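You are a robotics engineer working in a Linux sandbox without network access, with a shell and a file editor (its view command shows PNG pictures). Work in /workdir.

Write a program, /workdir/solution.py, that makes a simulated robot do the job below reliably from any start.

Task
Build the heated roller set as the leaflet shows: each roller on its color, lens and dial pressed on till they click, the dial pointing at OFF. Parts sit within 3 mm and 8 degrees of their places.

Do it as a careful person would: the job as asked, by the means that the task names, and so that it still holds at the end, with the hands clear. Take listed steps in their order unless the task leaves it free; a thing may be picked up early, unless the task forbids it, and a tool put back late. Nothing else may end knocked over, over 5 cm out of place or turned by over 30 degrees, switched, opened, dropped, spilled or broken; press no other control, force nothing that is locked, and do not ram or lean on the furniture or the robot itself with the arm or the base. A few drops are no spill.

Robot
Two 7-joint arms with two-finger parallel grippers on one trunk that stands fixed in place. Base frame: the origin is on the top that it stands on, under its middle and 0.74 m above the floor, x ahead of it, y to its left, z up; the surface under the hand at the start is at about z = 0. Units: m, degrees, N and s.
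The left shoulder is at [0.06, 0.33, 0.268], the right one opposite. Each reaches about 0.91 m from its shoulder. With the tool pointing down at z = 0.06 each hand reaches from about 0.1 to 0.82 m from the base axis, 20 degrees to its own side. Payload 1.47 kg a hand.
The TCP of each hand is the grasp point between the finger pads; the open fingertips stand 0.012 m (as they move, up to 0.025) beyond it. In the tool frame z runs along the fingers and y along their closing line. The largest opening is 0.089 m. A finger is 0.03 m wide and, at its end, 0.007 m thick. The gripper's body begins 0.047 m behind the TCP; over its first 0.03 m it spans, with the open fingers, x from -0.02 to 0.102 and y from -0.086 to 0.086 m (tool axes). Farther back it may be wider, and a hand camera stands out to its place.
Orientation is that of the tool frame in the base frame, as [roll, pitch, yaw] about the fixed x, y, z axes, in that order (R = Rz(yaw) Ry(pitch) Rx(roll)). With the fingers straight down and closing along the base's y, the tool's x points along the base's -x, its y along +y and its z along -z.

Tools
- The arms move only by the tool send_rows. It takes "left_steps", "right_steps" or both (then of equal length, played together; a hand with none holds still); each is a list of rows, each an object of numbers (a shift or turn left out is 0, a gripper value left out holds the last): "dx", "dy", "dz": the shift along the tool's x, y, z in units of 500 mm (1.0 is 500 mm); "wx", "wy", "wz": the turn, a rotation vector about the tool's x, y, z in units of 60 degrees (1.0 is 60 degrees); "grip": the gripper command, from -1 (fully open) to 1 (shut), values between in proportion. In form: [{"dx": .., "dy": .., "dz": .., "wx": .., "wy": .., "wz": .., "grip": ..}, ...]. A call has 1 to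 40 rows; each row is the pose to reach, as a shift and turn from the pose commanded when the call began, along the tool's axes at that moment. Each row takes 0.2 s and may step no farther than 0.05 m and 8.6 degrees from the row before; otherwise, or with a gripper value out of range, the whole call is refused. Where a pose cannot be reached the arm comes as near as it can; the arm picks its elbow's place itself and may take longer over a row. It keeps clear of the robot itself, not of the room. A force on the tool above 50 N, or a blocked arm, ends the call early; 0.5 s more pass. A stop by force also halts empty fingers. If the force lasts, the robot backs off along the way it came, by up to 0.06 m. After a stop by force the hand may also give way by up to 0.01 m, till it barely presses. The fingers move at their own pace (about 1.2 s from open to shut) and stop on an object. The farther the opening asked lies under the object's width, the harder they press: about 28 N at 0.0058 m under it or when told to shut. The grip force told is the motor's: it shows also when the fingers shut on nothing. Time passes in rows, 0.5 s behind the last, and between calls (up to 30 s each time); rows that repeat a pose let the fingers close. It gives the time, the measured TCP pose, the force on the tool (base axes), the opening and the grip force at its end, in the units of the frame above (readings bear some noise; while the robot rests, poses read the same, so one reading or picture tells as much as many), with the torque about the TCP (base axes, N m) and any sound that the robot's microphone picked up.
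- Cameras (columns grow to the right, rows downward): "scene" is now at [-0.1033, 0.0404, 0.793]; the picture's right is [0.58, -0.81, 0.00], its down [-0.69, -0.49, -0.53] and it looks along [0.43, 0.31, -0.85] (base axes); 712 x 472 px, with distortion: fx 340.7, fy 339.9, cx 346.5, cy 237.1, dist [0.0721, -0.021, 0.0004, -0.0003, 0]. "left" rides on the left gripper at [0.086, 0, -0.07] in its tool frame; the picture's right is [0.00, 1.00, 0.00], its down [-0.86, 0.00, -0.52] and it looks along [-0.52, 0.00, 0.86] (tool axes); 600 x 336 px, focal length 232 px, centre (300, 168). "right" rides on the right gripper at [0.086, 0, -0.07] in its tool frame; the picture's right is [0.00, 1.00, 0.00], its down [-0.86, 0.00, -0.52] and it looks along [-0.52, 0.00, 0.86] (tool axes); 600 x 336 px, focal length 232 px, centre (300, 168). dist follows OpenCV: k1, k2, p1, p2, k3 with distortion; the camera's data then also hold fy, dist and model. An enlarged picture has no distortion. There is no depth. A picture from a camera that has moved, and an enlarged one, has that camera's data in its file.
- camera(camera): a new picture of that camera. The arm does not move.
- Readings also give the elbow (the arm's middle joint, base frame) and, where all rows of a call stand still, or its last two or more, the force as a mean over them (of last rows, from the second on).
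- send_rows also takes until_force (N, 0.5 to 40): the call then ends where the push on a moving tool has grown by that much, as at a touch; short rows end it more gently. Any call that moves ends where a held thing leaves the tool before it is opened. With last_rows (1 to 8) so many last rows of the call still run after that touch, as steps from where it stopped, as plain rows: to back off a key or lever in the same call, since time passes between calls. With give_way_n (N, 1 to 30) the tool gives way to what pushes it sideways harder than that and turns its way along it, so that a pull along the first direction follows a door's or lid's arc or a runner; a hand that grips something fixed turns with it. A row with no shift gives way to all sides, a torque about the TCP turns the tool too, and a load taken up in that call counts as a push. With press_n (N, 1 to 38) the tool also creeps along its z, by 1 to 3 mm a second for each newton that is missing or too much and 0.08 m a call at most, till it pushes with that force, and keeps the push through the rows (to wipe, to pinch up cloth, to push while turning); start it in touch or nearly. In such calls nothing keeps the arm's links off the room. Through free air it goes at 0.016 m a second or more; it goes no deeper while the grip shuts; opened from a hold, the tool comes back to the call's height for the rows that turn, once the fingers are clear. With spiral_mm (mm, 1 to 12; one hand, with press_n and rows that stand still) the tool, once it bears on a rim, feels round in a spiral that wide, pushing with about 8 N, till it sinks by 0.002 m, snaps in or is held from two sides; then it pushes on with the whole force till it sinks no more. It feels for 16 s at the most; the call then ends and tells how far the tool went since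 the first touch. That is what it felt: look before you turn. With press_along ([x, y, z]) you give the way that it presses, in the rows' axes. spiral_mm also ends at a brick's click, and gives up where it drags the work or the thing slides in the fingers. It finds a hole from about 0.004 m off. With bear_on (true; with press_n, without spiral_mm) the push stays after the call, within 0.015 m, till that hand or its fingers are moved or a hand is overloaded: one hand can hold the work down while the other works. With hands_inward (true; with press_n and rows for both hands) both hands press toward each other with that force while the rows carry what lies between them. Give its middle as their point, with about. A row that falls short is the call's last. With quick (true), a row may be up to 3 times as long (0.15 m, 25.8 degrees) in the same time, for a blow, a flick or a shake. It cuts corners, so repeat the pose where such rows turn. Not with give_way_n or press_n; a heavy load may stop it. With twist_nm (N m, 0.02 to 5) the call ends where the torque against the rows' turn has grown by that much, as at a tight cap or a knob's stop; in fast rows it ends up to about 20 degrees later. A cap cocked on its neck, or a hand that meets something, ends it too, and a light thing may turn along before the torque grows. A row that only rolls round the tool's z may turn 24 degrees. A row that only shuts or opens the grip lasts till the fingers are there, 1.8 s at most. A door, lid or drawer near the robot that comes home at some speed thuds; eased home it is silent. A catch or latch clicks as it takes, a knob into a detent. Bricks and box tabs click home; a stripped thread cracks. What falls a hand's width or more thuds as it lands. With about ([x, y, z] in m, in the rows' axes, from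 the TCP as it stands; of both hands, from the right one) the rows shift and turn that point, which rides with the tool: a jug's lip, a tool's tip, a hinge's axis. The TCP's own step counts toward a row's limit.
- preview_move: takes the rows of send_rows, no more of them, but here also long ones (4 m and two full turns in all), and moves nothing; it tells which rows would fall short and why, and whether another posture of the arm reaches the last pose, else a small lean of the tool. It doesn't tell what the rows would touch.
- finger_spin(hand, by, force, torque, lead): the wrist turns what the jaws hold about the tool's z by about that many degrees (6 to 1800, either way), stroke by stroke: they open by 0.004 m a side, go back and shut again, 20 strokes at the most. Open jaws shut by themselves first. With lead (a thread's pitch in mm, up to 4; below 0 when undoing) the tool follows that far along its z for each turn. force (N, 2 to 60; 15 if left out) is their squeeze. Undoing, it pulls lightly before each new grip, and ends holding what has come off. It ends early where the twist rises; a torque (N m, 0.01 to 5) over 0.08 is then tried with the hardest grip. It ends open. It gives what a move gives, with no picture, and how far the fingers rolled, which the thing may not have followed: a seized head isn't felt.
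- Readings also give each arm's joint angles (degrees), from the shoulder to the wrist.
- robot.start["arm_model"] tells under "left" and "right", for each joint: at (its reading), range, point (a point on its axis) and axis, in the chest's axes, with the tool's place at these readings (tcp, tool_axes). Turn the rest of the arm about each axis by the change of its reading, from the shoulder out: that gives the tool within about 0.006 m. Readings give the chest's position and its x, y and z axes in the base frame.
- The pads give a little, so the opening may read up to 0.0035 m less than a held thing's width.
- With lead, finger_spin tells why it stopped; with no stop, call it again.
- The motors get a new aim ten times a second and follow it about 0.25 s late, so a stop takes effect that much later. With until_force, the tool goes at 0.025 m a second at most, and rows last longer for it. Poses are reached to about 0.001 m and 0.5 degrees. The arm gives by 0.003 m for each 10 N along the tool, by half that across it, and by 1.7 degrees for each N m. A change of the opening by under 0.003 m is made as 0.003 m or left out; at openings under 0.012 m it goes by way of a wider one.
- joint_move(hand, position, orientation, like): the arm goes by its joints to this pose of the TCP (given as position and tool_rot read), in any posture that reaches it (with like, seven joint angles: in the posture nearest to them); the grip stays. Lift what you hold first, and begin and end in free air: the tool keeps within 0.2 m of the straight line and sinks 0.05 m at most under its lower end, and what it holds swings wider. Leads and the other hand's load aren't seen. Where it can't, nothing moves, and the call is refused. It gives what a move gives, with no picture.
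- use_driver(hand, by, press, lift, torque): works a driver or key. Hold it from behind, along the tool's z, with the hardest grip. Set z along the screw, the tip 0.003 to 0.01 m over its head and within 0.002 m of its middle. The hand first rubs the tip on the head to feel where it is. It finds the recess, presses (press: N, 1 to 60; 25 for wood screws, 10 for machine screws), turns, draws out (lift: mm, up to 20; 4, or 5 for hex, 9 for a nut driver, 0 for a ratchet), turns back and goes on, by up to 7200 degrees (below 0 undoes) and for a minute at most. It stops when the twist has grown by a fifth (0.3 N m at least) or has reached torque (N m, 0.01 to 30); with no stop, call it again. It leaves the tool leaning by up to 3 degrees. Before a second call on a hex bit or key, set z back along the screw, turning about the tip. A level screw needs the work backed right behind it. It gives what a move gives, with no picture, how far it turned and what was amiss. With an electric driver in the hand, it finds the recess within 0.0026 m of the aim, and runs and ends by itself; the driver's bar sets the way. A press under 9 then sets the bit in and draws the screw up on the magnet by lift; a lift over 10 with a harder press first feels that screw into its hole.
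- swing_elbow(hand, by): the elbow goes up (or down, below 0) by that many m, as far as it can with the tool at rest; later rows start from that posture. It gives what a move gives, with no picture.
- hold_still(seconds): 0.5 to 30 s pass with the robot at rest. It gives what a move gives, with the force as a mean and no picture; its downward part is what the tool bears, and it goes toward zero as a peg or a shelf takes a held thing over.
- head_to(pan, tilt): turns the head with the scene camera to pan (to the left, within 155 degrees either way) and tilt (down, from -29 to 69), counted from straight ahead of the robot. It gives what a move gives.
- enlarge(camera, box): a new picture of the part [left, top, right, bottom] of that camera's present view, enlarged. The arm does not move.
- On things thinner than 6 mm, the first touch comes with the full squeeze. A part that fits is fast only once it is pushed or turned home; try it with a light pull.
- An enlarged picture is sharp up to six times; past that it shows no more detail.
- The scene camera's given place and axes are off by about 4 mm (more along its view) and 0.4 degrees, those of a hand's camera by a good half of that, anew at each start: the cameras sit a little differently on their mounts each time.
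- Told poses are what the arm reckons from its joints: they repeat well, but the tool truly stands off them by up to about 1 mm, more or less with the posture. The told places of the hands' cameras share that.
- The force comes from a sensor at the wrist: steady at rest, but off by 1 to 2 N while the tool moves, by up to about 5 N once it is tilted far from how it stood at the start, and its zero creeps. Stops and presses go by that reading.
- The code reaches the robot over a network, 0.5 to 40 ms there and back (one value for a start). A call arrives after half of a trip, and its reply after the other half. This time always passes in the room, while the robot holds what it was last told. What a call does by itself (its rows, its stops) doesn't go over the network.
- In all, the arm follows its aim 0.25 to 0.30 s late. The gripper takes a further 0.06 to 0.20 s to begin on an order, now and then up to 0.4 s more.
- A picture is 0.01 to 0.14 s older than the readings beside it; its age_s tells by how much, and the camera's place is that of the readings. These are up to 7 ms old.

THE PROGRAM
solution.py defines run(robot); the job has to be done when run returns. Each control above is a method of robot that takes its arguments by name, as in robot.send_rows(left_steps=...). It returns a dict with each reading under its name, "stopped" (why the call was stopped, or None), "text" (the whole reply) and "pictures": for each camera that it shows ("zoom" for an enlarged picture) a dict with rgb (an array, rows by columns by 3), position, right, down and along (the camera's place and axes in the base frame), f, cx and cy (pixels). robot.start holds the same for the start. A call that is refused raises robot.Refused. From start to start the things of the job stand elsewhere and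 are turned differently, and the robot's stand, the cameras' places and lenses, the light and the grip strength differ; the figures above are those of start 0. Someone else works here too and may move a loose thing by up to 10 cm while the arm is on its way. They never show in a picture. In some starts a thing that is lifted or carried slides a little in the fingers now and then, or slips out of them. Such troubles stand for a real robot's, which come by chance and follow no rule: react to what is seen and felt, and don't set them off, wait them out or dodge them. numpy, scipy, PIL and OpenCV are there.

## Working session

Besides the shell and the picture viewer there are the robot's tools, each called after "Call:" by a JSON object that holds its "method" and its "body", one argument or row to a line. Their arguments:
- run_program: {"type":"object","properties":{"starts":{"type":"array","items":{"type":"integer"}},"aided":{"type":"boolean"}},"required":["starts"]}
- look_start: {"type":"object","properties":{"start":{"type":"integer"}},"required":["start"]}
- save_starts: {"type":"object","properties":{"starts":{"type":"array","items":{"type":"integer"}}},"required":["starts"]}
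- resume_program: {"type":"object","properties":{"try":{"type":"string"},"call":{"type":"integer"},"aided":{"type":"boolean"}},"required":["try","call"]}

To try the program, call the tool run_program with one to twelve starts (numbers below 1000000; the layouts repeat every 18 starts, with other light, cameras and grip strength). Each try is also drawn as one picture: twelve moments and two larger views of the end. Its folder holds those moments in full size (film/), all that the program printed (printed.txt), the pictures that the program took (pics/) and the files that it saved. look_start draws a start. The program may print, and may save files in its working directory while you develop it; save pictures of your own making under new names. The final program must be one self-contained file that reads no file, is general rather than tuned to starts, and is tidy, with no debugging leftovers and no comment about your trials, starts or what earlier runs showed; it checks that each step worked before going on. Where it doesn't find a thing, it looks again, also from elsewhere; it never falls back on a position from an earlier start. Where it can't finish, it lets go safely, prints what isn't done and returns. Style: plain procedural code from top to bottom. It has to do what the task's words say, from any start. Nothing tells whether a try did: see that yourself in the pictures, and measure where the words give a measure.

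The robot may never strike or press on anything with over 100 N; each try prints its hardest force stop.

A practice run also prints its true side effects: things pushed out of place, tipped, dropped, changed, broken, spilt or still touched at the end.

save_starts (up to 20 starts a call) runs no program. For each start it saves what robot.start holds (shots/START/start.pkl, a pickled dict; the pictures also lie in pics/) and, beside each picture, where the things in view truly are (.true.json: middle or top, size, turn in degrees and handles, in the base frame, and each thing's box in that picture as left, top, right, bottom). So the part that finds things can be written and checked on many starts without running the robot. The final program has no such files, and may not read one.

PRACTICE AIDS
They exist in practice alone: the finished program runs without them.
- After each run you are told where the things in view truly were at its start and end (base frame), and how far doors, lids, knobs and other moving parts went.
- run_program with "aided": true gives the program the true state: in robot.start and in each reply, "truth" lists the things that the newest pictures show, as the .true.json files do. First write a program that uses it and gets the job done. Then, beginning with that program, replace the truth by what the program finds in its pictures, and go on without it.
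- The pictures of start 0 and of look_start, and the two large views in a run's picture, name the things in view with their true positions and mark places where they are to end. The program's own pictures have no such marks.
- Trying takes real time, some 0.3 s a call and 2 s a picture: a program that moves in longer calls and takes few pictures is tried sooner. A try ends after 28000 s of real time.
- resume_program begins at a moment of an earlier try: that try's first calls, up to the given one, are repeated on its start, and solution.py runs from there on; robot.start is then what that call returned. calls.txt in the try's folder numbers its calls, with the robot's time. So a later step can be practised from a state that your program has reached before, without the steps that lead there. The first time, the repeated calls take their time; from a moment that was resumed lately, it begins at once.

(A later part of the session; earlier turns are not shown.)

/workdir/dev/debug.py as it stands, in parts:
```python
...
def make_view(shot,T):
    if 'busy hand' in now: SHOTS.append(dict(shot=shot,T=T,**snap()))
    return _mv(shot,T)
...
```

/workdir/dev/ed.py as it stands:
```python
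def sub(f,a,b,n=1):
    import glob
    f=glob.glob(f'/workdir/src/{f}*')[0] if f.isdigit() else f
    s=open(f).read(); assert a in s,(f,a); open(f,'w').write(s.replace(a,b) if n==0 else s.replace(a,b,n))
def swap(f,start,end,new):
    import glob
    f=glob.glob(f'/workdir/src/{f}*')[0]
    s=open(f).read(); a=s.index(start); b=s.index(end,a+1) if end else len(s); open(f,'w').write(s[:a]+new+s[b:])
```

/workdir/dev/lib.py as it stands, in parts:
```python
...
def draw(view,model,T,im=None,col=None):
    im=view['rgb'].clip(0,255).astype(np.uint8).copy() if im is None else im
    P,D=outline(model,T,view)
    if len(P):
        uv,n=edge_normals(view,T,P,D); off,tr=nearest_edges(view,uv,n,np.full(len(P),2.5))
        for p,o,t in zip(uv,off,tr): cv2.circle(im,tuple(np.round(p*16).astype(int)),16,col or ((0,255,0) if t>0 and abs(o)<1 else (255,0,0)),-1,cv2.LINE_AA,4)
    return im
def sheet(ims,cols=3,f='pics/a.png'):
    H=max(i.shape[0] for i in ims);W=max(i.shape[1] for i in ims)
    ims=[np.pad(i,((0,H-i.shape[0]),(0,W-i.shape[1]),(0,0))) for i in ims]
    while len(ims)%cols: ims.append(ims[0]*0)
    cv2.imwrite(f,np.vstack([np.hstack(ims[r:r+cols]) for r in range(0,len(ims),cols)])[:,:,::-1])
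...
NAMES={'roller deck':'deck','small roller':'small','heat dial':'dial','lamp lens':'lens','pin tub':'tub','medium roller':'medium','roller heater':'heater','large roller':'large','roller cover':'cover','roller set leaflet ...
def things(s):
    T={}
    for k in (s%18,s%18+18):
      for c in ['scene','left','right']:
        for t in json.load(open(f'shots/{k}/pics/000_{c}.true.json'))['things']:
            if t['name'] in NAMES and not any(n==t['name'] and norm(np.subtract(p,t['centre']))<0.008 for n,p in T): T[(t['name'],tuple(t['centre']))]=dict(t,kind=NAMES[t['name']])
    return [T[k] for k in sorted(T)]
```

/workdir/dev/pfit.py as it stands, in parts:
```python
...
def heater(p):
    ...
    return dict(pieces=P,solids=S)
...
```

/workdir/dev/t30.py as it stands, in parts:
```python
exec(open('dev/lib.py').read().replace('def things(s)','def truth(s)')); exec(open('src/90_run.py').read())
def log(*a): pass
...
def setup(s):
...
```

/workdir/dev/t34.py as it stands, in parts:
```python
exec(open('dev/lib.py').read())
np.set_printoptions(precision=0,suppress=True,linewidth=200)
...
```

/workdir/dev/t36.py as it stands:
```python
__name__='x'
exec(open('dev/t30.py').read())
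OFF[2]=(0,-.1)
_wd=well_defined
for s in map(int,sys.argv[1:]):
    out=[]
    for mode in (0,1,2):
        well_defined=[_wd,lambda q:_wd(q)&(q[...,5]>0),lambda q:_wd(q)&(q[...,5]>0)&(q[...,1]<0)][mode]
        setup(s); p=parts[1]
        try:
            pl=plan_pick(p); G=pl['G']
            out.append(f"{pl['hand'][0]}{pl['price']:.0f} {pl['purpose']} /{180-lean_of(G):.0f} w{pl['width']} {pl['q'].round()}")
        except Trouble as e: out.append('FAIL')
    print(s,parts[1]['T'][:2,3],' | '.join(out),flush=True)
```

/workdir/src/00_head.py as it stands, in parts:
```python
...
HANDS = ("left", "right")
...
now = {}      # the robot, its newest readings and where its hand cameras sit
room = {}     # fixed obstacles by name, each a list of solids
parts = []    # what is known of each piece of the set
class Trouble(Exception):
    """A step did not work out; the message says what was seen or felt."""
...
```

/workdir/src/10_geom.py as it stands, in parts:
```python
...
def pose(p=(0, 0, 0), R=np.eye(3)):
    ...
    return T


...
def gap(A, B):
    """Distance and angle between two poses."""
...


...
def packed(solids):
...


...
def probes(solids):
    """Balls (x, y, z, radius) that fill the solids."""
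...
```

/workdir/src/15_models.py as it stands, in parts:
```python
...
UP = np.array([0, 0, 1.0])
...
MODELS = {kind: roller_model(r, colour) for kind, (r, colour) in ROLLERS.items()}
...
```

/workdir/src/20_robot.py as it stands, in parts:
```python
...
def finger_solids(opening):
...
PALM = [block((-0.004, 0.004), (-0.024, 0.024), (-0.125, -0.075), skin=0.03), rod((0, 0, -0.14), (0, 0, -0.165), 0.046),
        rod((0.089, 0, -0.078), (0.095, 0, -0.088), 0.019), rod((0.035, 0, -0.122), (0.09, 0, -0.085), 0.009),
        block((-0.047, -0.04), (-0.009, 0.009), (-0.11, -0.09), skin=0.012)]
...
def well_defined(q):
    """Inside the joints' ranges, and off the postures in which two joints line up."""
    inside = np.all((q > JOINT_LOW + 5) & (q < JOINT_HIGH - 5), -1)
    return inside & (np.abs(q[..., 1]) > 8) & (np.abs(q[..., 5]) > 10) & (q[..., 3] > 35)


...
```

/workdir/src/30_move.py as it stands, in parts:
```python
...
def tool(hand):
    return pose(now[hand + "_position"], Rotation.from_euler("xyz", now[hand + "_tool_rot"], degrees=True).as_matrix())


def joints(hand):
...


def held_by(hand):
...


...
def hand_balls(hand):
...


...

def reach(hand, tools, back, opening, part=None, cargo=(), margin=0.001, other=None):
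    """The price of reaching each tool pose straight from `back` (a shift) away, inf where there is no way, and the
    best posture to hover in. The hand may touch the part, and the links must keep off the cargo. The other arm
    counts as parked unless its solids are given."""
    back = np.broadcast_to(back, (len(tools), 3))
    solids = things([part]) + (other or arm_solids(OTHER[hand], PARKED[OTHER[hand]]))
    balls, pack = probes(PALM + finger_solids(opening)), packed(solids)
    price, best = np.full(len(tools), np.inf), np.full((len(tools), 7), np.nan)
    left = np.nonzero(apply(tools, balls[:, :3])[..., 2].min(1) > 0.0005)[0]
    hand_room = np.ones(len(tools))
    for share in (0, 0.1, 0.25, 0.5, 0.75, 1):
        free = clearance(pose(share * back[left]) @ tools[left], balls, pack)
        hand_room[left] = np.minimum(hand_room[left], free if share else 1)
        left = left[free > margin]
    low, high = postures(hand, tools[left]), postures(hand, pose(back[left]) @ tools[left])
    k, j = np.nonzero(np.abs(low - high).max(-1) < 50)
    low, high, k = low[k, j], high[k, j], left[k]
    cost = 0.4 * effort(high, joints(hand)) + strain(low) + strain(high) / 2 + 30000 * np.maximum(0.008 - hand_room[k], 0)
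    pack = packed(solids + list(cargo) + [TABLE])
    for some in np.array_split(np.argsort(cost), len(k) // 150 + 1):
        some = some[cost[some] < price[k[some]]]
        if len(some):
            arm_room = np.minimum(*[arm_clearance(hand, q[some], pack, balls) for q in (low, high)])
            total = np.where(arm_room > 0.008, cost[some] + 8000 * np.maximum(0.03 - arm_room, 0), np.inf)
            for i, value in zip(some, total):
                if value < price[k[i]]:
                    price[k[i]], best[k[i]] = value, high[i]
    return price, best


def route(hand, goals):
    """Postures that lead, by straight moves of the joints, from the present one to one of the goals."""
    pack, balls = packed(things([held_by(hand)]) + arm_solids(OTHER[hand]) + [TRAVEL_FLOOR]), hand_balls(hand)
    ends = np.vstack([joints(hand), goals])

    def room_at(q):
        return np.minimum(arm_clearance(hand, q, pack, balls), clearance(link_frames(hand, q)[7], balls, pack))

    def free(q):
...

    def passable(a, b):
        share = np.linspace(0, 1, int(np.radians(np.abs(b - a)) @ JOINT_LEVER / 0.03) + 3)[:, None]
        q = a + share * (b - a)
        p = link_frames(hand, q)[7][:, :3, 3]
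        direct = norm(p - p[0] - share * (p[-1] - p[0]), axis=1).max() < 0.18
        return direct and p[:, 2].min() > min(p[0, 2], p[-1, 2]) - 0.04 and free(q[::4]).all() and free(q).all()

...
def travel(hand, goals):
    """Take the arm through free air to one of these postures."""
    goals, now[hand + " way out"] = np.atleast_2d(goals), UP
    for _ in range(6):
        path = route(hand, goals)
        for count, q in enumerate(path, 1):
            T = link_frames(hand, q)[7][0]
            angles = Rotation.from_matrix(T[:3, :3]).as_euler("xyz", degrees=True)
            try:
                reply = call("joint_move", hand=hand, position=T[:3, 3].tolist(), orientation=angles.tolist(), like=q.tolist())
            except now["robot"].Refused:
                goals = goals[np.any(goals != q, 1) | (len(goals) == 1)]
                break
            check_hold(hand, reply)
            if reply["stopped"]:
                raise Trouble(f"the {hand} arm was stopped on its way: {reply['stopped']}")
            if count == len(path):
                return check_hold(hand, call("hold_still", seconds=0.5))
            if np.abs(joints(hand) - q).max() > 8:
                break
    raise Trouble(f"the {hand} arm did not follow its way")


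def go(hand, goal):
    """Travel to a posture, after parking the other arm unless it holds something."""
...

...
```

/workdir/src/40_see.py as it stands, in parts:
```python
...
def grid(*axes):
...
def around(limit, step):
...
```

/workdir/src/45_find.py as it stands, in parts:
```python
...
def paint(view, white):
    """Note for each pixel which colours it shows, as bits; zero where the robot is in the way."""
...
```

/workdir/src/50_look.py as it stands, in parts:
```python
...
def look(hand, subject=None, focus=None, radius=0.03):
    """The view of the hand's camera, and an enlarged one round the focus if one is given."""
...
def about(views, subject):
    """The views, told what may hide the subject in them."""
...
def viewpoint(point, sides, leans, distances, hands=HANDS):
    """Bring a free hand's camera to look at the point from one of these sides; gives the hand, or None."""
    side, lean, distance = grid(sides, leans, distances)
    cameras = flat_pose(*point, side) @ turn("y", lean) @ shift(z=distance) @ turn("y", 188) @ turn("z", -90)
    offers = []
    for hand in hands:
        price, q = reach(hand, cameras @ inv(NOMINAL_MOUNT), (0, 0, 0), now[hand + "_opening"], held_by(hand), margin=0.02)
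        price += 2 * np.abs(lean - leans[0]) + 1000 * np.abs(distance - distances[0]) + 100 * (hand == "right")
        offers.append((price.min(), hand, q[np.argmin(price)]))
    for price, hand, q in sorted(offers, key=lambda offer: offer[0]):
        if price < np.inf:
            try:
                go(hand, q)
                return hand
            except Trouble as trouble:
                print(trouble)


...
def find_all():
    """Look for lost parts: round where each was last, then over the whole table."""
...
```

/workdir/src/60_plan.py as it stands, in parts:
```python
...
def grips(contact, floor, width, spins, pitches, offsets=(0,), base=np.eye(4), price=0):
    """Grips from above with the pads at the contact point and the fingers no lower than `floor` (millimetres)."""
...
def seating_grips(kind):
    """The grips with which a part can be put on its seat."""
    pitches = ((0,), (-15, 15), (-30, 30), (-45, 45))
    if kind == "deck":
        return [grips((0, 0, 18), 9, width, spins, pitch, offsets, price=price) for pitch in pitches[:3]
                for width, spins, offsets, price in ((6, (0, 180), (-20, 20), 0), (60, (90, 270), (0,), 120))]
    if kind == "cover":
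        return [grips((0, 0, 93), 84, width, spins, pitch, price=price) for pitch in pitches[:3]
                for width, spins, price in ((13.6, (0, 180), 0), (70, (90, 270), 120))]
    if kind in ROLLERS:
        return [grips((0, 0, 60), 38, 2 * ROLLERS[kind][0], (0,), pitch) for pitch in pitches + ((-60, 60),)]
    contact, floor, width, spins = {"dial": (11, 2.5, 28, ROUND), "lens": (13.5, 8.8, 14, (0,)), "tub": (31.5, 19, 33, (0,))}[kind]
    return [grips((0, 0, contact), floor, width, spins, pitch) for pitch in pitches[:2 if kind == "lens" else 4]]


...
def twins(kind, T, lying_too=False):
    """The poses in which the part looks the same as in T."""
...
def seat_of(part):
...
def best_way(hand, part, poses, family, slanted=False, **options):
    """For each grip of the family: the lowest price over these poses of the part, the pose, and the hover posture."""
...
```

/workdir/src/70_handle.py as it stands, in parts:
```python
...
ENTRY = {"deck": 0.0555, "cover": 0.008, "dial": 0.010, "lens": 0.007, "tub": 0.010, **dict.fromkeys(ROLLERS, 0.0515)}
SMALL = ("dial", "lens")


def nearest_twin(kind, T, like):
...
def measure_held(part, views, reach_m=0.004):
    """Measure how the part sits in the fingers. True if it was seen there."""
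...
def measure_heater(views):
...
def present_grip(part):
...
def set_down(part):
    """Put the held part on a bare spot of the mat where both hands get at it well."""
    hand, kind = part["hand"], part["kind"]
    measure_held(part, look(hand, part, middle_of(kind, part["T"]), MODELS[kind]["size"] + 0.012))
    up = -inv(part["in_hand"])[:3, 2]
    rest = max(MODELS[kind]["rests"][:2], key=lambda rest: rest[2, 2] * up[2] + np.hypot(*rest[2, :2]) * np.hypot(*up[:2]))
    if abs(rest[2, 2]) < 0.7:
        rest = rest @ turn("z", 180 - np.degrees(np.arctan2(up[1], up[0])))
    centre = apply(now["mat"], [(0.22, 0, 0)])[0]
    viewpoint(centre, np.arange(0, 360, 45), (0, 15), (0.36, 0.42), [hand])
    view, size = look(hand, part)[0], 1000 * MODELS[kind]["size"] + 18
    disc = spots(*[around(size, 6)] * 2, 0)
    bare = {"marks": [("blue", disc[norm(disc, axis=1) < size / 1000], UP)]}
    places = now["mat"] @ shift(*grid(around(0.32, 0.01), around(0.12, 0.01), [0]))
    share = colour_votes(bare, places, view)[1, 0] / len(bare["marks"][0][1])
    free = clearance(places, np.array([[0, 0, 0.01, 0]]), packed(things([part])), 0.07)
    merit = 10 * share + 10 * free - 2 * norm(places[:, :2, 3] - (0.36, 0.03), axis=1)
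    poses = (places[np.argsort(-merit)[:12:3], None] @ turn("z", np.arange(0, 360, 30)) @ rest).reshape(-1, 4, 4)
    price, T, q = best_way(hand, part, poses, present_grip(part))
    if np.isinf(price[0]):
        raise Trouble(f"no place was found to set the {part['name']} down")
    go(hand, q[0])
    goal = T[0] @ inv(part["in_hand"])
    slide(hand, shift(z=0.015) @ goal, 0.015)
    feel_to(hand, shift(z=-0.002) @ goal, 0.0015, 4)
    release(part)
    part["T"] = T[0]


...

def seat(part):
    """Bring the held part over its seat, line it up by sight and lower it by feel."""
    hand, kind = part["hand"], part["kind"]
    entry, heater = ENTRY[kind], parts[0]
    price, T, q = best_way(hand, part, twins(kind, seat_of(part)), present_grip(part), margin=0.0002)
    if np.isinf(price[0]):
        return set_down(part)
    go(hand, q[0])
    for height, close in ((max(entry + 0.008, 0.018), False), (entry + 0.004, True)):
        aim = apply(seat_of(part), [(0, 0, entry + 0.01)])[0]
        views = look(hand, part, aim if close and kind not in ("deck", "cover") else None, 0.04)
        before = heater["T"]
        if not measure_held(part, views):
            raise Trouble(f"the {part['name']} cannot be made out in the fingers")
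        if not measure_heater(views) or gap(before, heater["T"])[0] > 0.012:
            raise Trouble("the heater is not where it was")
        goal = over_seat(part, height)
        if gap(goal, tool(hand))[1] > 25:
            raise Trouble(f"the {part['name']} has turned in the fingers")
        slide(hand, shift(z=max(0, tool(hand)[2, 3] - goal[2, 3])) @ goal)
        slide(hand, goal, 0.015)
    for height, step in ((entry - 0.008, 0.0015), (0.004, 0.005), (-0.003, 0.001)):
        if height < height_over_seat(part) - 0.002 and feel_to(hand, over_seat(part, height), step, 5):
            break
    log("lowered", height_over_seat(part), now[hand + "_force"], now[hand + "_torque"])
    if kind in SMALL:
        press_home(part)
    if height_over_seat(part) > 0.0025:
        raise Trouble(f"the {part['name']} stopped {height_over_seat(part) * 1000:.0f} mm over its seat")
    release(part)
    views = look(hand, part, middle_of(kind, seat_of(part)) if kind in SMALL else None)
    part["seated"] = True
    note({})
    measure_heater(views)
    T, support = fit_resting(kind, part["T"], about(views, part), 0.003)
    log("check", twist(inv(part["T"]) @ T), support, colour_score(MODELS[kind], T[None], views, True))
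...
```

```bash
cd /workdir && export OMP_NUM_THREADS=1 OPENBLAS_NUM_THREADS=1 && python - <<'EOF'
exec(open('dev/ed.py').read())
sub('20','''"""Inside the joints' ranges, and off the postures in which two joints line up."""''','''"""Inside the joints' ranges, off the postures in which two joints line up, and with the wrist bent its usual way."""''')
sub('20','(np.abs(q[..., 5]) > 10)','(q[..., 5] > 12)')
sub('30','def route(hand, goals):','def route(hand, goals, refused):')
sub('30','''    def passable(a, b):
''','''    def passable(a, b):
        if any(np.abs(np.array([a, b]) - move).max() < 3 for move in refused):
            return False
''')
sub('30','''    goals, now[hand + " way out"] = np.atleast_2d(goals), UP
    for _ in range(6):
        path = route(hand, goals)''','''    refused, now[hand + " way out"] = [], UP
    for _ in range(10):
        path = route(hand, np.atleast_2d(goals), refused)''')
sub('30','''                goals = goals[np.any(goals != q, 1) | (len(goals) == 1)]
''','''                refused.append(np.array([joints(hand), q]))
''')
sub('60','''        return [grips((0, 0, 18), 9, width, spins, pitch, offsets, price=price) for pitch in pitches[:3]
                for width, spins, offsets, price in ((6, (0, 180), (-20, 20), 0), (60, (90, 270), (0,), 120))]''','''        along = [grips((0, 0, 18), 9, 6, (0, 180), (-pitch, pitch), around(20, 5)) for pitch in (0, 8, 15, 25)]
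        return along + [grips((0, 0, 18), 9, 60, (90, 270), pitch, price=120) for pitch in pitches[:2]]''')
sub('dev/t36.py','for mode in (0,1,2)','for mode in (0,2)')
sub('dev/t36.py',"        setup(s); p=parts[1]\n","        setup(s); p=parts[1]\n        if p['T'] is None: continue\n")
sub('dev/t36.py',"print(s,parts[1]['T'][:2,3],","print(s,")
sub('dev/t36.py',"w{pl['width']}","w{pl['width']} x{G[0,3]*1000:.0f}")
EOF
(python dev/t36.py 0 1 2 3 4 5 6 7 8 > /tmp/a.txt 2>&1 &) ; python dev/t36.py 9 10 11 12 13 14 15 16 17 > /tmp/b.txt 2>&1; sleep 3; cat /tmp/a.txt /tmp/b.txt
```

```text
0 l507 seat /25 w0.006 x9 [-26. -41. -13. 167. -21.  78. -21.] | l507 seat /25 w0.006 x9 [-26. -41. -13. 167. -21.  78. -21.]
1 l513 seat /8 w0.006 x17 [-22. -84. -53. 169. -55.  98. -15.] | l513 seat /8 w0.006 x17 [-22. -84. -53. 169. -55.  98. -15.]
2 l474 seat /15 w0.006 x15 [-22. -40.  -9. 166. -17.  66. -33.] | l474 seat /15 w0.006 x15 [-22. -40.  -9. 166. -17.  66. -33.]
3 l372 seat /0 w0.006 x20 [-28. -43.  -4. 170.  -3.  54.  57.] | l372 seat /0 w0.006 x20 [-28. -43.  -4. 170.  -3.  54.  57.]
4 l363 seat /0 w0.006 x-20 [ -69.  -42.   -1.  169.   -1.   52. -141.] | l363 seat /0 w0.006 x-20 [ -69.  -42.   -1.  169.   -1.   52. -141.]
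5 
6 l390 seat /0 w0.006 x-20 [-25. -49. -30. 169. -26.  58. -51.] | l390 seat /0 w0.006 x-20 [-25. -49. -30. 169. -26.  58. -51.]
7 l323 seat /0 w0.006 x-20 [-40. -38.  -3. 167.  -2.  51.  57.] | l323 seat /0 w0.006 x-20 [-40. -38.  -3. 167.  -2.  51.  57.]
8 r495 seat /8 w0.006 x-17 [ 46.  69.  69.  58. -62.  77.   9.] | l529 seat /25 w0.006 x-9 [-42. -44.  -3. 169.  17.  74.  39.]
9 l457 seat /0 w0.006 x20 [ -50.  -52.  -38.  169.  -33.   61. -141.] | l457 seat /0 w0.006 x20 [ -50.  -52.  -38.  169.  -33.   61. -141.]
10 l286 seat /0 w0.006 x-20 [-39. -33.  -1. 164.  -0.  49.  51.] | l286 seat /0 w0.006 x-20 [-39. -33.  -1. 164.  -0.  49.  51.]
11 l362 seat /0 w0.006 x-20 [ -26.  -41.   -5.  168.   -4.   52. -117.] | l362 seat /0 w0.006 x-20 [ -26.  -41.   -5.  168.   -4.   52. -117.]
12 l464 seat /8 w0.006 x17 [-49. -68. -48. 169. -46.  83.  -9.] | l464 seat /8 w0.006 x17 [-49. -68. -48. 169. -46.  83.  -9.]
13 l329 seat /0 w0.006 x-20 [ -37.  -31.   -4.  162.   -3.   48. -129.] | l329 seat /0 w0.006 x-20 [ -37.  -31.   -4.  162.   -3.   48. -129.]
14 r367 seat /8 w0.006 x17 [ 63.  54.  21.  56. -17.  64.  -3.] | l482 seat /8 w0.006 x17 [ -47.  -49.   23.  169.   26.   65. -141.]
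15 l617 seat /25 w0.006 x9 [-47. -84. -61. 172. -36.  84.  99.] | l617 seat /25 w0.006 x9 [-47. -84. -61. 172. -36.  84.  99.]
16 l313 seat /0 w0.006 x-20 [-45. -35.  -2. 166.  -2.  49. -75.] | l313 seat /0 w0.006 x-20 [-45. -35.  -2. 166.  -2.  49. -75.]
17 l367 seat /0 w0.006 x20 [ -6. -61. -44. 169. -41.  69. -33.] | l367 seat /0 w0.006 x20 [ -6. -61. -44. 169. -41.  69. -33.]
```

```bash
cd /workdir && cat > mk.sh <<'EOF'
cat src/*.py dev/debug.py > solution.py; python -m pyflakes solution.py 2>/dev/null; python -c "exec(open('solution.py').read())"
EOF
python - <<'EOF'
exec(open('dev/ed.py').read())
sub('70','    for _ in range(10):\n        try:\n            find_all()','    for _ in range(ATTEMPTS):\n        try:\n            find_all()')
sub('70','SMALL = ("dial", "lens")\n','SMALL = ("dial", "lens")\nATTEMPTS = 10\n')
open('dev/debug.py','a').write('ATTEMPTS=3\n')
EOF
sh mk.sh
```

```text
(no output)
```

Call:
{"method": "run_program", "body": {
  "starts": [2]
}}

```text
start 2: the program ran to its end; ended at 70 s after 45 calls; force stops 0; side effects: rs deck is still touched; picture: runs/020_start2/film.png
truly, at the start (base frame, m): roller heater middle [0.385, 0.173, 0.05], turned -87.0 degrees; roller deck middle [0.203, 0.467, 0.018], turned -14.0 degrees; large roller middle [0.381, -0.116, 0.031], turned -90.0 degrees; large roller middle [0.453, -0.116, 0.031], turned -90.0 degrees; medium roller middle [0.185, -0.115, 0.031], turned 12.0 degrees; small roller middle [0.415, 0.018, 0.031], turned 159.0 degrees; small roller middle [0.309, -0.054, 0.031], turned -90.0 degrees; small roller middle [0.365, 0.023, 0.031], turned -2.0 degrees; small roller middle [0.112, 0.064, 0.031], turned -101.0 degrees; medium roller middle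 [0.309, 0.009, 0.031], turned -90.0 degrees; large roller middle [0.472, -0.014, 0.031], turned -87.0 degrees; large roller middle [0.358, -0.06, 0.031], turned -101.0 degrees; pin tub middle [0.212, 0.09, 0.018], turned 66.0 degrees; roller cover middle [0.404, 0.426, 0.05], turned -85.0 degrees; heat dial middle [0.093, -0.071, 0.009], turned -70.0 degrees; lamp lens middle [0.196, -0.169, 0.007], turned -170.0 degrees
truly, at the end (base frame, m): roller heater middle [0.385, 0.173, 0.05], turned -87.0 degrees; roller deck middle [0.41, 0.173, 0.148], turned -87.0 degrees; large roller middle [0.381, -0.116, 0.031], turned -90.0 degrees; large roller middle [0.453, -0.116, 0.031], turned -90.0 degrees; medium roller middle [0.185, -0.115, 0.031], turned 12.0 degrees; small roller middle [0.415, 0.018, 0.031], turned 159.0 degrees; small roller middle [0.309, -0.054, 0.031], turned -90.0 degrees; small roller middle [0.365, 0.023, 0.031], turned -2.0 degrees; small roller middle [0.112, 0.064, 0.031], turned -101.0 degrees; medium roller middle [0.309, 0.009, 0.031], turned -90.0 degrees; large roller middle [0.472, -0.014, 0.031], turned -87.0 degrees; large roller middle [0.358, -0.06, 0.031], turned -101.0 degrees; pin tub middle [0.212, 0.09, 0.018], turned 66.0 degrees; roller cover middle [0.404, 0.426, 0.05], turned -85.0 degrees; heat dial middle [0.093, -0.071, 0.009], turned -70.0 degrees; lamp lens middle [0.196, -0.169, 0.007], turned -170.0 degrees
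    [22] plan deck left seat 492 [-18. -43.  -9. 168. -21.  65. -27.] [ 14.82   0.    36.01 178.46  -0.   -23.49]
    [51] seen deck [ 0.33 -0.54  1.16  0.53 -0.32 -0.15]
    [52] seen deck [ 0.58 -0.63  1.22  0.58 -0.31 -0.16]
    [57] closed 0.006 0.006 [0.0, -0.3, 0.5]
    [64] held deck [ 0.12  0.02 -0.15  0.07 -0.01  0.13] 0.9425
    [64] heater [ 0.07  1.94  0.   -0.   -0.    2.07] 0.0556
the heater is not where it was
    [67] held deck [ 0.   -0.01  0.    0.   -0.   -0.  ] 0.9446
    [67] heater [-0.91  2.04  0.   -0.   -0.    2.31] 0.0
the heater is not where it was
    [70] held deck [-0.01 -0.   -0.   -0.    0.   -0.  ] 0.9466
    [70] heater [-0.91  2.04  0.   -0.   -0.    2.31] 0.0
the heater is not where it was
Stopped: the deck could not be seated
    [70] cpu 28.7432 pictures 15
```

```bash
cd /workdir && cat > dev/rep.py <<'EOF'
# replay helper: restore(k) gives the view k of a run with the state at that moment
exec(open('dev/lib.py').read().replace('def things(s)','def truth(s)')); exec(open('src/90_run.py').read())
def log(*a): print('   ',*a)
def load(run):
    global SH; SH=pickle.load(open(glob.glob(f'runs/{run}*/shots.pkl')[0],'rb')); return SH
def restore(k):
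    s=SH[k]; now.clear(); now.update(s['now']); room.clear(); room.update(s['room']); parts[:]=[dict(p) for p in s['parts']]
def hand_of(k):
    s=SH[k]; return min(HANDS,key=lambda h:norm(np.array(s['now'][h+'_position'])-s['T'][:3,3]))
def views_at(k,subject=None):
    restore(k); hand=hand_of(k); out=[]
    class R:
        def camera(self,camera): return {'pictures':{hand:SH[k]['shot']}}
        def enlarge(self,camera,box): return {'pictures':{'zoom':SH[k+1]['shot']}}
    now['robot']=R()
    z=k+1<len(SH) and SH[k+1]['shot']['f']>240 and np.allclose(SH[k+1]['T'],SH[k]['T'])
    v=look(hand,None)
    if z:
        w=make_view(SH[k+1]['shot'],v[0]['T']); s=w['f']/v[0]['f']; lt=(v[0]['centre']+0.5-(w['centre']+0.5)/s).round().astype(int); h,wd=(np.array(w['rgb'].shape[:2])/s).round().astype(int)
        rgb=v[0]['rgb']; white=now[hand+' tint']*np.percentile((rgb/now[hand+' tint']).min(2),90)
        w['robot']=v[0]['robot']; paint(w,white*w['rgb'].mean()/rgb[lt[1]:lt[1]+h,lt[0]:lt[0]+wd].mean()); v.append(w)
    return about(v,parts[subject] if subject is not None else None)
def listing():
    for k,s in enumerate(SH): print(k,round(s['now'].get('t',0)),hand_of(k),round(s['shot']['f']),s['T'][:3,3].round(3),[p['name'] for p in s['parts'] if p['hand']])
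def overlay(v,idx,T=None):
    im=None
    for i in idx:
        p=parts[i]; about([v],p); im=draw(v,MODELS[p['kind']],p['T'] if T is None else T,im)
    return im if im is not None else v['rgb'].clip(0,255).astype(np.uint8)
EOF
cat > /tmp/a.py <<'EOF'
exec(open('dev/rep.py').read())
load('020'); listing()
v=views_at(12); a=overlay(v[0],[0,1]); b=overlay(v[0],[])
sheet([cv2.resize(x,None,fx=1.6,fy=1.6) for x in (a,b)],1)
EOF
python /tmp/a.py
```

```text
0 2 right 697 [ 0.086  0.    -0.07 ] []
1 2 right 697 [ 0.086  0.    -0.07 ] []
2 2 right 697 [ 0.086  0.    -0.07 ] []
3 5 right 697 [ 0.086  0.    -0.07 ] []
4 5 right 697 [ 0.086  0.    -0.07 ] []
5 5 right 697 [ 0.086  0.    -0.07 ] []
6 12 left 232 [0.329 0.265 0.44 ] []
7 16 left 232 [0.351 0.266 0.422] []
8 19 left 232 [0.328 0.169 0.45 ] []
9 22 left 232 [ 0.328 -0.032  0.45 ] []
10 51 left 232 [0.315 0.432 0.173] []
11 52 left 232 [0.314 0.43  0.112] []
12 64 left 232 [0.413 0.057 0.215] ['deck']
13 67 left 232 [0.413 0.057 0.215] ['deck']
14 70 left 232 [0.413 0.057 0.215] ['deck']
```

View /workdir/pics/a.png

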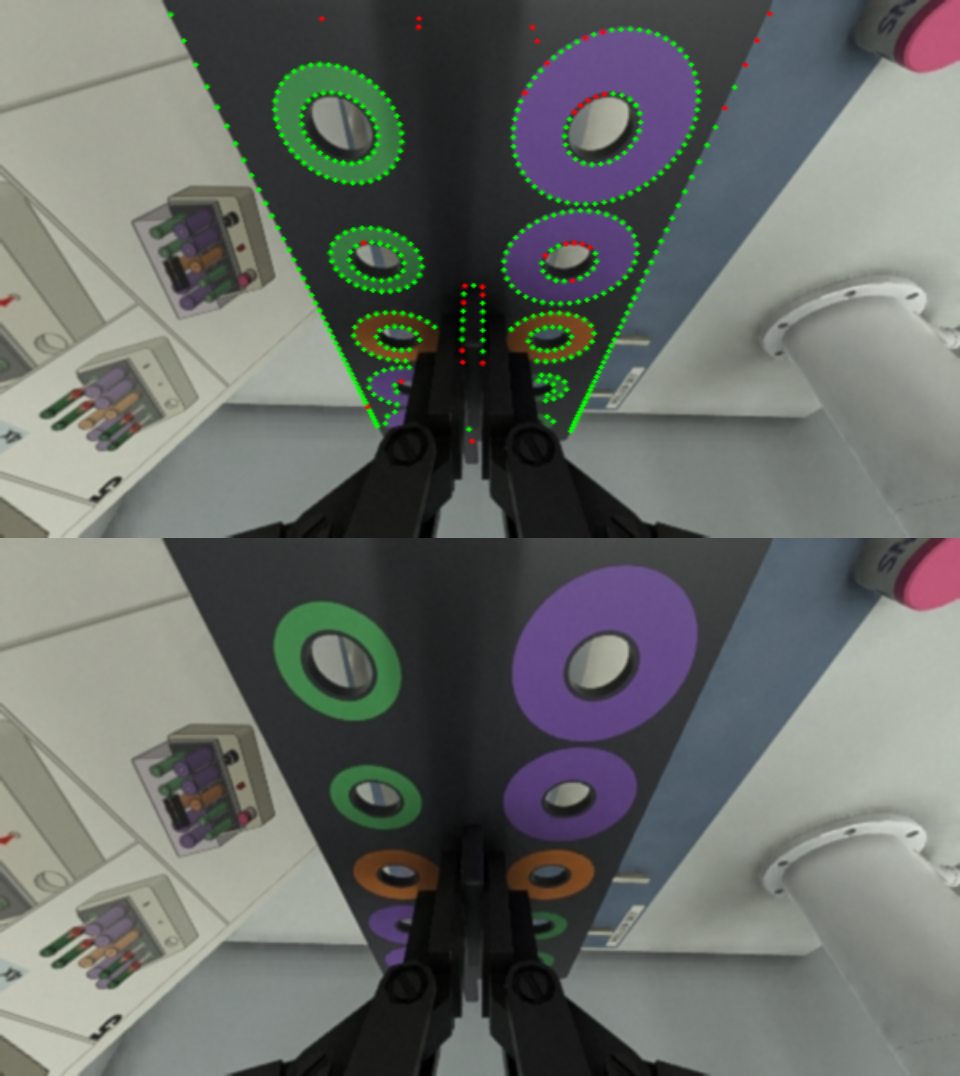

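```bash
cd /workdir && python - <<'EOF'
exec(open('dev/ed.py').read())
sub('30','''def reach(hand, tools, back, opening, part=None, cargo=(), margin=0.001, other=None):''','''def reach(hand, tools, back, opening, part=None, cargo=(), margin=0.001, other=None, balls=None):''')
sub('30','''    balls, pack = probes(PALM + finger_solids(opening)), packed(solids)
''','''    balls, pack = probes(PALM + finger_solids(opening)) if balls is None else balls, packed(solids)
''')
sub('50','''(0, 0, 0), now[hand + "_opening"], held_by(hand), margin=0.02)''','''(0, 0, 0), None, held_by(hand), margin=0.02, balls=hand_balls(hand))''')
sub('70','''def seat(part):''','''def look_past(part, T):
    """A wide part hides the heater under it, so measure the heater from beside the part's place T."""
    hand = part["hand"]
    aside, rise = grid(WIDE[part["kind"]] * np.array([-1, -1.2, 1, 1.2]), (0, 0.04, 0.08))
    poses = pose(np.outer(aside, parts[0]["T"][:3, 1]) + np.outer(HOVER + rise, UP)) @ T
    price, q = reach(hand, poses @ inv(part["in_hand"]), (0, 0, 0), None, part, margin=0.015, balls=hand_balls(hand))
    price += 3000 * rise
    if price.min() < np.inf:
        go(hand, q[np.argmin(price)])
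        views = look(hand, part)
        measure_held(part, views)
        if not measure_heater(views):
            raise Trouble("the heater is not where it was")


def seat(part):''')
sub('70','''    go(hand, q[0])
    for height, close in''','''    if kind in WIDE:
        look_past(part, T[0])
        price, T, q = best_way(hand, part, twins(kind, seat_of(part)), present_grip(part), margin=0.0002)
        if np.isinf(price[0]):
            return set_down(part)
    go(hand, q[0])
    for height, close in''')
sub('70','''        if not measure_heater(views) or gap(before, heater["T"])[0] > 0.012:''','''        if kind not in WIDE and (not measure_heater(views) or gap(before, heater["T"])[0] > 0.012):''')
sub('70','''close and kind not in ("deck", "cover")''','''close and kind not in WIDE''')
sub('70','ATTEMPTS = 10\n','WIDE = {"deck": 0.11, "cover": 0.17}\nATTEMPTS = 10\n')
EOF
sh mk.sh
```

```text
(no output)
```

Call:
{"method": "run_program", "body": {
  "starts": [2]
}}

```text
start 2: the program ran to its end; ended at 110 s after 80 calls; force stops 0; side effects: rs deck is still touched; picture: runs/021_start2/film.png
truly, at the start (base frame, m): roller heater middle [0.385, 0.173, 0.05], turned -87.0 degrees; roller deck middle [0.203, 0.467, 0.018], turned -14.0 degrees; large roller middle [0.381, -0.116, 0.031], turned -90.0 degrees; large roller middle [0.453, -0.116, 0.031], turned -90.0 degrees; medium roller middle [0.185, -0.115, 0.031], turned 12.0 degrees; small roller middle [0.415, 0.018, 0.031], turned 159.0 degrees; small roller middle [0.309, -0.054, 0.031], turned -90.0 degrees; small roller middle [0.365, 0.023, 0.031], turned -2.0 degrees; small roller middle [0.112, 0.064, 0.031], turned -101.0 degrees; medium roller middle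 [0.309, 0.009, 0.031], turned -90.0 degrees; large roller middle [0.472, -0.014, 0.031], turned -87.0 degrees; large roller middle [0.358, -0.06, 0.031], turned -101.0 degrees; pin tub middle [0.212, 0.09, 0.018], turned 66.0 degrees; roller cover middle [0.404, 0.426, 0.05], turned -85.0 degrees; heat dial middle [0.093, -0.071, 0.009], turned -70.0 degrees; lamp lens middle [0.196, -0.169, 0.007], turned -170.0 degrees
truly, at the end (base frame, m): roller heater middle [0.385, 0.173, 0.05], turned -87.0 degrees; roller deck middle [0.411, 0.174, 0.144], turned -87.0 degrees; large roller middle [0.381, -0.116, 0.031], turned -90.0 degrees; large roller middle [0.453, -0.116, 0.031], turned -90.0 degrees; medium roller middle [0.185, -0.115, 0.031], turned 12.0 degrees; small roller middle [0.415, 0.018, 0.031], turned 159.0 degrees; small roller middle [0.309, -0.054, 0.031], turned -90.0 degrees; small roller middle [0.365, 0.023, 0.031], turned -2.0 degrees; small roller middle [0.112, 0.064, 0.031], turned -101.0 degrees; medium roller middle [0.309, 0.009, 0.031], turned -90.0 degrees; large roller middle [0.472, -0.014, 0.031], turned -87.0 degrees; large roller middle [0.358, -0.06, 0.031], turned -101.0 degrees; pin tub middle [0.212, 0.09, 0.018], turned 66.0 degrees; roller cover middle [0.404, 0.426, 0.05], turned -85.0 degrees; heat dial middle [0.093, -0.071, 0.009], turned -70.0 degrees; lamp lens middle [0.196, -0.169, 0.007], turned -170.0 degrees
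    [22] plan deck left seat 492 [-18. -43.  -9. 168. -21.  66. -27.] [ 14.82   0.    36.01 178.46  -0.   -23.49]
    [49] seen deck [ 0.39 -0.25  1.08  0.81 -0.37 -0.17]
    [51] seen deck [ 0.61 -0.29  0.98  0.87 -0.34 -0.18]
    [54] closed 0.006 0.006 [-0.1, -0.3, 0.8]
    [60] held deck [-0.02 -0.01  0.09  0.06  0.02  0.18] 0.9464
    [60] heater [-0.43  0.05  0.04  0.    0.01 -0.04] 0.676
    [64] held deck [-0.01 -0.01 -0.    0.03 -0.04  0.02] 0.9504
    [66] held deck [-0.03 -0.   -0.03  0.01  0.02 -0.01] 0.948
    [74] STOP stopped in row 3 (left hand): the force on the tool changed by as much as was asked; the commanded pose now lies on the row's line, as far along as the tool got
    [74] lowered 0.0034 [-0.3, 0.0, -0.3] [-0.04, -0.02, -0.02]
the deck stopped 3 mm over its seat
    [79] held deck [-0.02 -0.    0.04 -0.02  0.   -0.  ] 0.9459
    [79] heater [ 0.07  0.08 -0.04  0.01  0.02  0.02] 0.6361
    [82] held deck [-0.03  0.01  0.    0.   -0.    0.  ] 0.9356
    [84] held deck [-0.01 -0.   -0.02  0.01 -0.   -0.  ] 0.9542
    [91] STOP stopped in row 3 (left hand): the force on the tool changed by as much as was asked; the commanded pose now lies on the row's line, as far along as the tool got
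    [91] lowered 0.0034 [-0.6, -0.2, 0.8] [-0.07, -0.11, -0.03]
the deck stopped 3 mm over its seat
    [96] held deck [-0.01  0.09  0.02  0.18 -0.05 -0.04] 0.9417
    [96] heater [ 0.02  0.43 -0.01  0.01 -0.    0.07] 0.6644
    [99] held deck [-0.01 -0.02 -0.    0.01 -0.02  0.01] 0.9375
    [101] held deck [-0.02 -0.02 -0.01 -0.01  0.02  0.  ] 0.9479
    [108] STOP stopped in row 4 (left hand): the force on the tool changed by as much as was asked; the commanded pose now lies on the row's line, as far along as the tool got
    [108] lowered 0.0032 [-1.0, 0.2, 0.9] [-0.11, 0.01, -0.06]
the deck stopped 3 mm over its seat
Stopped: the deck could not be seated
    [110] cpu 26.1424 pictures 21
```

```bash
cd /workdir && cat > /tmp/a.py <<'EOF'
exec(open('dev/rep.py').read())
for s in range(18):
    print(s,[(t['centre'][2],t['size']) for t in truth(s) if t['kind']=='deck'],end='; ')
print(json.load(open('shots/2/pics/000_scene.true.json')).keys())
for t in truth(2): print({k:v for k,v in t.items() if k not in('box',)}) if t['kind'] not in ('small','large') else 0
load('021'); listing()
v=views_at(12); a=overlay(v[0],[0,1]); b=overlay(v[0],[])
sheet([cv2.resize(x,None,fx=1.6,fy=1.6) for x in (a,b)],1)
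EOF
python /tmp/a.py; ls runs/021_start2/film
```

```text
0 [(0.017, [0.212, 0.104, 0.026])]; 1 [(0.013, [0.212, 0.104, 0.026])]; 2 [(0.018, [0.212, 0.104, 0.026])]; 3 [(0.02, [0.212, 0.104, 0.026])]; 4 [(0.017, [0.212, 0.104, 0.026])]; 5 []; 6 [(0.018, [0.212, 0.104, 0.026])]; 7 [(0.02, [0.212, 0.104, 0.026])]; 8 [(0.02, [0.212, 0.104, 0.026])]; 9 [(0.017, [0.212, 0.104, 0.026])]; 10 [(0.02, [0.212, 0.104, 0.026])]; 11 [(0.02, [0.212, 0.104, 0.026])]; 12 [(0.013, [0.212, 0.104, 0.026])]; 13 [(0.02, [0.212, 0.104, 0.026])]; 14 [(0.02, [0.212, 0.104, 0.026])]; 15 [(0.017, [0.212, 0.104, 0.026])]; 16 [(0.017, [0.212, 0.104, 0.026])]; 17 [(0.018, [0.212, 0.104, 0.026])]; dict_keys(['time_s', 'things'])
{'name': 'heat dial', 'centre': [0.093, -0.071, 0.009], 'size': [0.028, 0.028, 0.017], 'yaw': -70.0, 'tilt': 0, 'foot_top_z': [0.0, 0.017], 'kind': 'dial'}
{'name': 'lamp lens', 'centre': [0.196, -0.169, 0.007], 'size': [0.014, 0.014, 0.02], 'yaw': -170.0, 'tilt': 90, 'foot_top_z': [0.0, 0.014], 'kind': 'lens'}
{'name': 'medium roller', 'centre': [0.185, -0.115, 0.031], 'size': [0.029, 0.029, 0.062], 'yaw': 12.0, 'tilt': 0, 'foot_top_z': [0.0, 0.062], 'kind': 'medium'}
{'name': 'medium roller', 'centre': [0.309, 0.009, 0.031], 'size': [0.029, 0.029, 0.062], 'yaw': -90.0, 'tilt': 0, 'foot_top_z': [0.0, 0.062], 'kind': 'medium'}
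{'name': 'pin tub', 'centre': [0.212, 0.09, 0.018], 'size': [0.033, 0.033, 0.035], 'yaw': 66.0, 'tilt': 0, 'foot_top_z': [0.0, 0.035], 'kind': 'tub'}
{'name': 'roller cover', 'centre': [0.404, 0.426, 0.05], 'size': [0.22, 0.112, 0.099], 'yaw': -85.0, 'tilt': 0, 'foot_top_z': [0.0, 0.099], 'kind': 'cover'}
{'name': 'roller deck', 'centre': [0.203, 0.467, 0.018], 'size': [0.212, 0.104, 0.026], 'yaw': -14.0, 'tilt': 5, 'foot_top_z': [0.0, 0.035], 'kind': 'deck'}
{'name': 'roller heater', 'centre': [0.385, 0.173, 0.05], 'size': [0.236, 0.172, 0.1], 'yaw': -87.0, 'tilt': 0, 'foot_top_z': [0.0, 0.1], 'kind': 'heater'}
0 2 right 697 [ 0.086  0.    -0.07 ] []
1 2 right 697 [ 0.086  0.    -0.07 ] []
2 2 right 697 [ 0.086  0.    -0.07 ] []
3 5 right 697 [ 0.086  0.    -0.07 ] []
4 5 right 697 [ 0.086  0.    -0.07 ] []
5 5 right 697 [ 0.086  0.    -0.07 ] []
6 12 left 232 [0.328 0.264 0.44 ] []
7 16 left 232 [0.352 0.266 0.422] []
8 19 left 232 [0.328 0.168 0.45 ] []
9 22 left 232 [ 0.329 -0.031  0.45 ] []
10 49 left 232 [0.314 0.432 0.173] []
11 51 left 232 [0.315 0.431 0.113] []
12 60 left 232 [0.282 0.051 0.215] ['deck']
13 64 left 232 [0.413 0.058 0.216] ['deck']
14 66 left 232 [0.413 0.057 0.189] ['deck']
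15 79 left 232 [0.304 0.052 0.215] ['deck']
16 82 left 232 [0.413 0.056 0.215] ['deck']
17 84 left 232 [0.413 0.057 0.189] ['deck']
18 96 left 232 [0.304 0.052 0.215] ['deck']
19 99 left 232 [0.415 0.057 0.215] ['deck']
20 101 left 232 [0.415 0.056 0.189] ['deck']
00_0s.png
01_5s.png
02_18s.png
03_46s.png
04_57s.png
05_63s.png
06_74s.png
07_79s.png
08_90s.png
09_95s.png
10_107s.png
11_110s.png
```

View /workdir/pics/a.png

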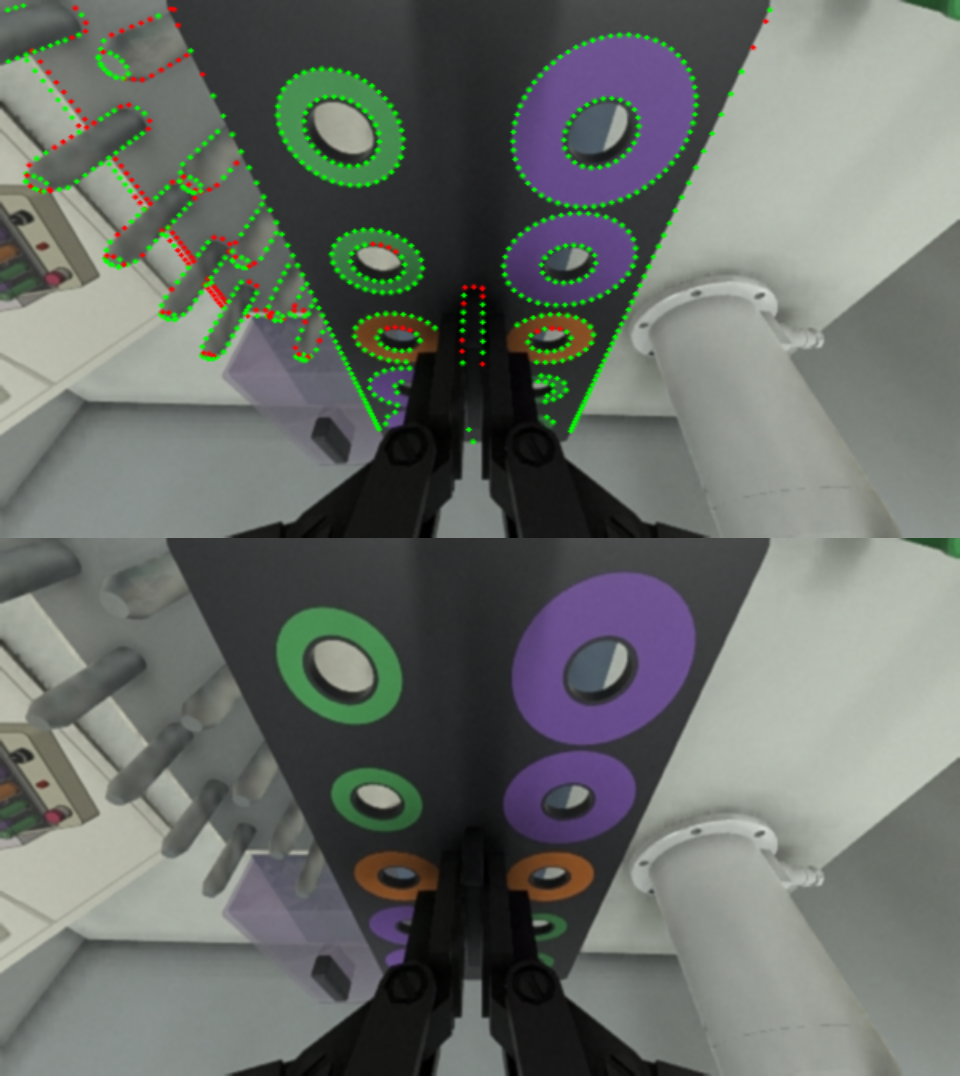

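```bash
cd /workdir && sed -i 's/if height_over_seat(part) > 0.0025:/if height_over_seat(part) > 0.0075:/' src/70_handle.py && sh mk.sh
```

```text
(no output)
```

Call:
{"method": "run_program", "body": {
  "starts": [2]
}}

```text
start 2: the program ran to its end; ended at 162 s after 134 calls; force stops 0; side effects: none; picture: runs/022_start2/film.png
truly, at the start (base frame, m): roller heater middle [0.385, 0.173, 0.05], turned -87.0 degrees; roller deck middle [0.203, 0.467, 0.018], turned -14.0 degrees; large roller middle [0.381, -0.116, 0.031], turned -90.0 degrees; large roller middle [0.453, -0.116, 0.031], turned -90.0 degrees; medium roller middle [0.185, -0.115, 0.031], turned 12.0 degrees; small roller middle [0.415, 0.018, 0.031], turned 159.0 degrees; small roller middle [0.309, -0.054, 0.031], turned -90.0 degrees; small roller middle [0.365, 0.023, 0.031], turned -2.0 degrees; small roller middle [0.112, 0.064, 0.031], turned -101.0 degrees; medium roller middle [0.309, 0.009, 0.031], turned -90.0 degrees; large roller middle [0.472, -0.014, 0.031], turned -87.0 degrees; large roller middle [0.358, -0.06, 0.031], turned -101.0 degrees; pin tub middle [0.212, 0.09, 0.018], turned 66.0 degrees; roller cover middle [0.404, 0.426, 0.05], turned -85.0 degrees; heat dial middle [0.093, -0.071, 0.009], turned -70.0 degrees; lamp lens middle [0.196, -0.169, 0.007], turned -170.0 degrees
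truly, at the end (base frame, m): roller heater middle [0.385, 0.173, 0.05], turned -87.0 degrees; roller deck middle [0.411, 0.174, 0.061], turned -87.0 degrees; large roller middle [0.381, -0.116, 0.031], turned -90.0 degrees; large roller middle [0.453, -0.116, 0.031], turned -90.0 degrees; medium roller middle [0.185, -0.115, 0.031], turned 12.0 degrees; small roller middle [0.415, 0.018, 0.031], turned 159.0 degrees; small roller middle [0.309, -0.054, 0.031], turned -90.0 degrees; small roller middle [0.365, 0.023, 0.031], turned -2.0 degrees; small roller middle [0.112, 0.064, 0.031], turned -101.0 degrees; medium roller middle [0.309, 0.009, 0.031], turned -90.0 degrees; large roller middle [0.435, 0.256, 0.083], turned -39.0 degrees; large roller middle [0.436, 0.215, 0.083], turned -9.0 degrees; pin tub middle [0.212, 0.09, 0.018], turned 66.0 degrees; roller cover middle [0.404, 0.426, 0.05], turned -85.0 degrees; heat dial middle [0.093, -0.071, 0.009], turned -70.0 degrees; lamp lens middle [0.196, -0.169, 0.007], turned -170.0 degrees
ler left seat 115 [  32.   17.    9.  108.   -3.   55. -123.] [  0.     0.    61.34 180.     0.     0.  ]
    [83] seen large roller [ 0.12  0.16  0.03  0.   -0.01 -0.  ]
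    [84] seen large roller [ 0.31  0.09 -0.08  0.   -0.02 -0.  ]
    [88] closed 0.034 0.035 [-0.4, -0.1, 0.5]
    [94] held large roller [-0.57 -0.03 -0.31  0.03 -0.15 -0.  ] 0.7391
    [94] heater [ 0.38  0.18 -0.18 -0.01 -0.04 -0.09] 0.8491
    [96] held large roller [ 0.33  0.01  0.29  0.03  0.13 -0.03] 0.8338
    [96] heater [-0.21 -0.39  0.16 -0.08 -0.07  0.02] 0.8724
    [103] STOP stopped in row 5 (left hand): the force on the tool changed by as much as was asked; the commanded pose now lies on the row's line, as far along as the tool got
    [103] lowered 0.0033 [-0.1, 0.2, 0.7] [-0.03, 0.01, 0.01]
    [106] heater [-0.23  0.06 -0.2   0.   -0.03 -0.08] 0.871
    [106] check [-2.48  1.52  0.03 -0.01 -0.   -0.19] 0.6304 [0.94]
    [106] plan large roller left seat 115 [  44.    9.    8.  119.   -2.   52. -141.] [  0.     0.    61.34 180.     0.     0.  ]
    [110] seen large roller [-0.   -0.1  -0.02 -0.02  0.01 -0.  ]
    [112] seen large roller [ 0.01  0.18 -0.04 -0.02 -0.01  0.  ]
    [116] closed 0.0348 0.035 [-0.1, 0.2, 0.8]
    [121] held large roller [-0.21 -0.13 -0.53  0.02 -0.26  0.  ] 0.7042
    [121] heater [ 0.68  0.2  -0.09  0.07  0.02  0.11] 0.823
    [123] held large roller [0.15 0.02 0.24 0.05 0.21 0.01] 0.827
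    [123] heater [-0.46 -0.06  0.1   0.01  0.03 -0.02] 0.8696
    [130] STOP stopped in row 3 (left hand): the force on the tool changed by as much as was asked; the commanded pose now lies on the row's line, as far along as the tool got
    [130] lowered 0.0036 [-0.1, 0.1, 0.7] [0.0, -0.03, 0.01]
    [134] heater [ 0.54 -0.17 -0.02  0.02  0.04 -0.01] 0.8224
    [134] check [-2.33  0.73  0.07 -0.02 -0.02 -0.14] 0.6452 [0.93]
    [134] plan large roller left seat 114 [ 50.  28.  -2.  92.   1.  60. -87.] [  0.     0.    61.34 180.     0.     0.  ]
    [138] seen large roller [-0.16 -0.09  0.03 -0.01 -0.01  0.  ]
    [145] plan large roller left seat 119 [ 50.  28.  -2.  92.   1.  60. -57.] [  0.     0.    61.34 180.     0.     0.  ]
    [148] seen large roller [-0.37  0.14  0.04 -0.01 -0.01  0.  ]
    [155] plan large roller left seat 118 [ 50.  28.  -2.  92.   1.  60. -57.] [  0.     0.    61.34 180.     0.     0.  ]
    [158] seen large roller [-0.07  0.31  0.01 -0.   -0.01  0.  ]
Stopped: the large roller could not be seated
    [162] cpu 29.2985 pictures 36
```

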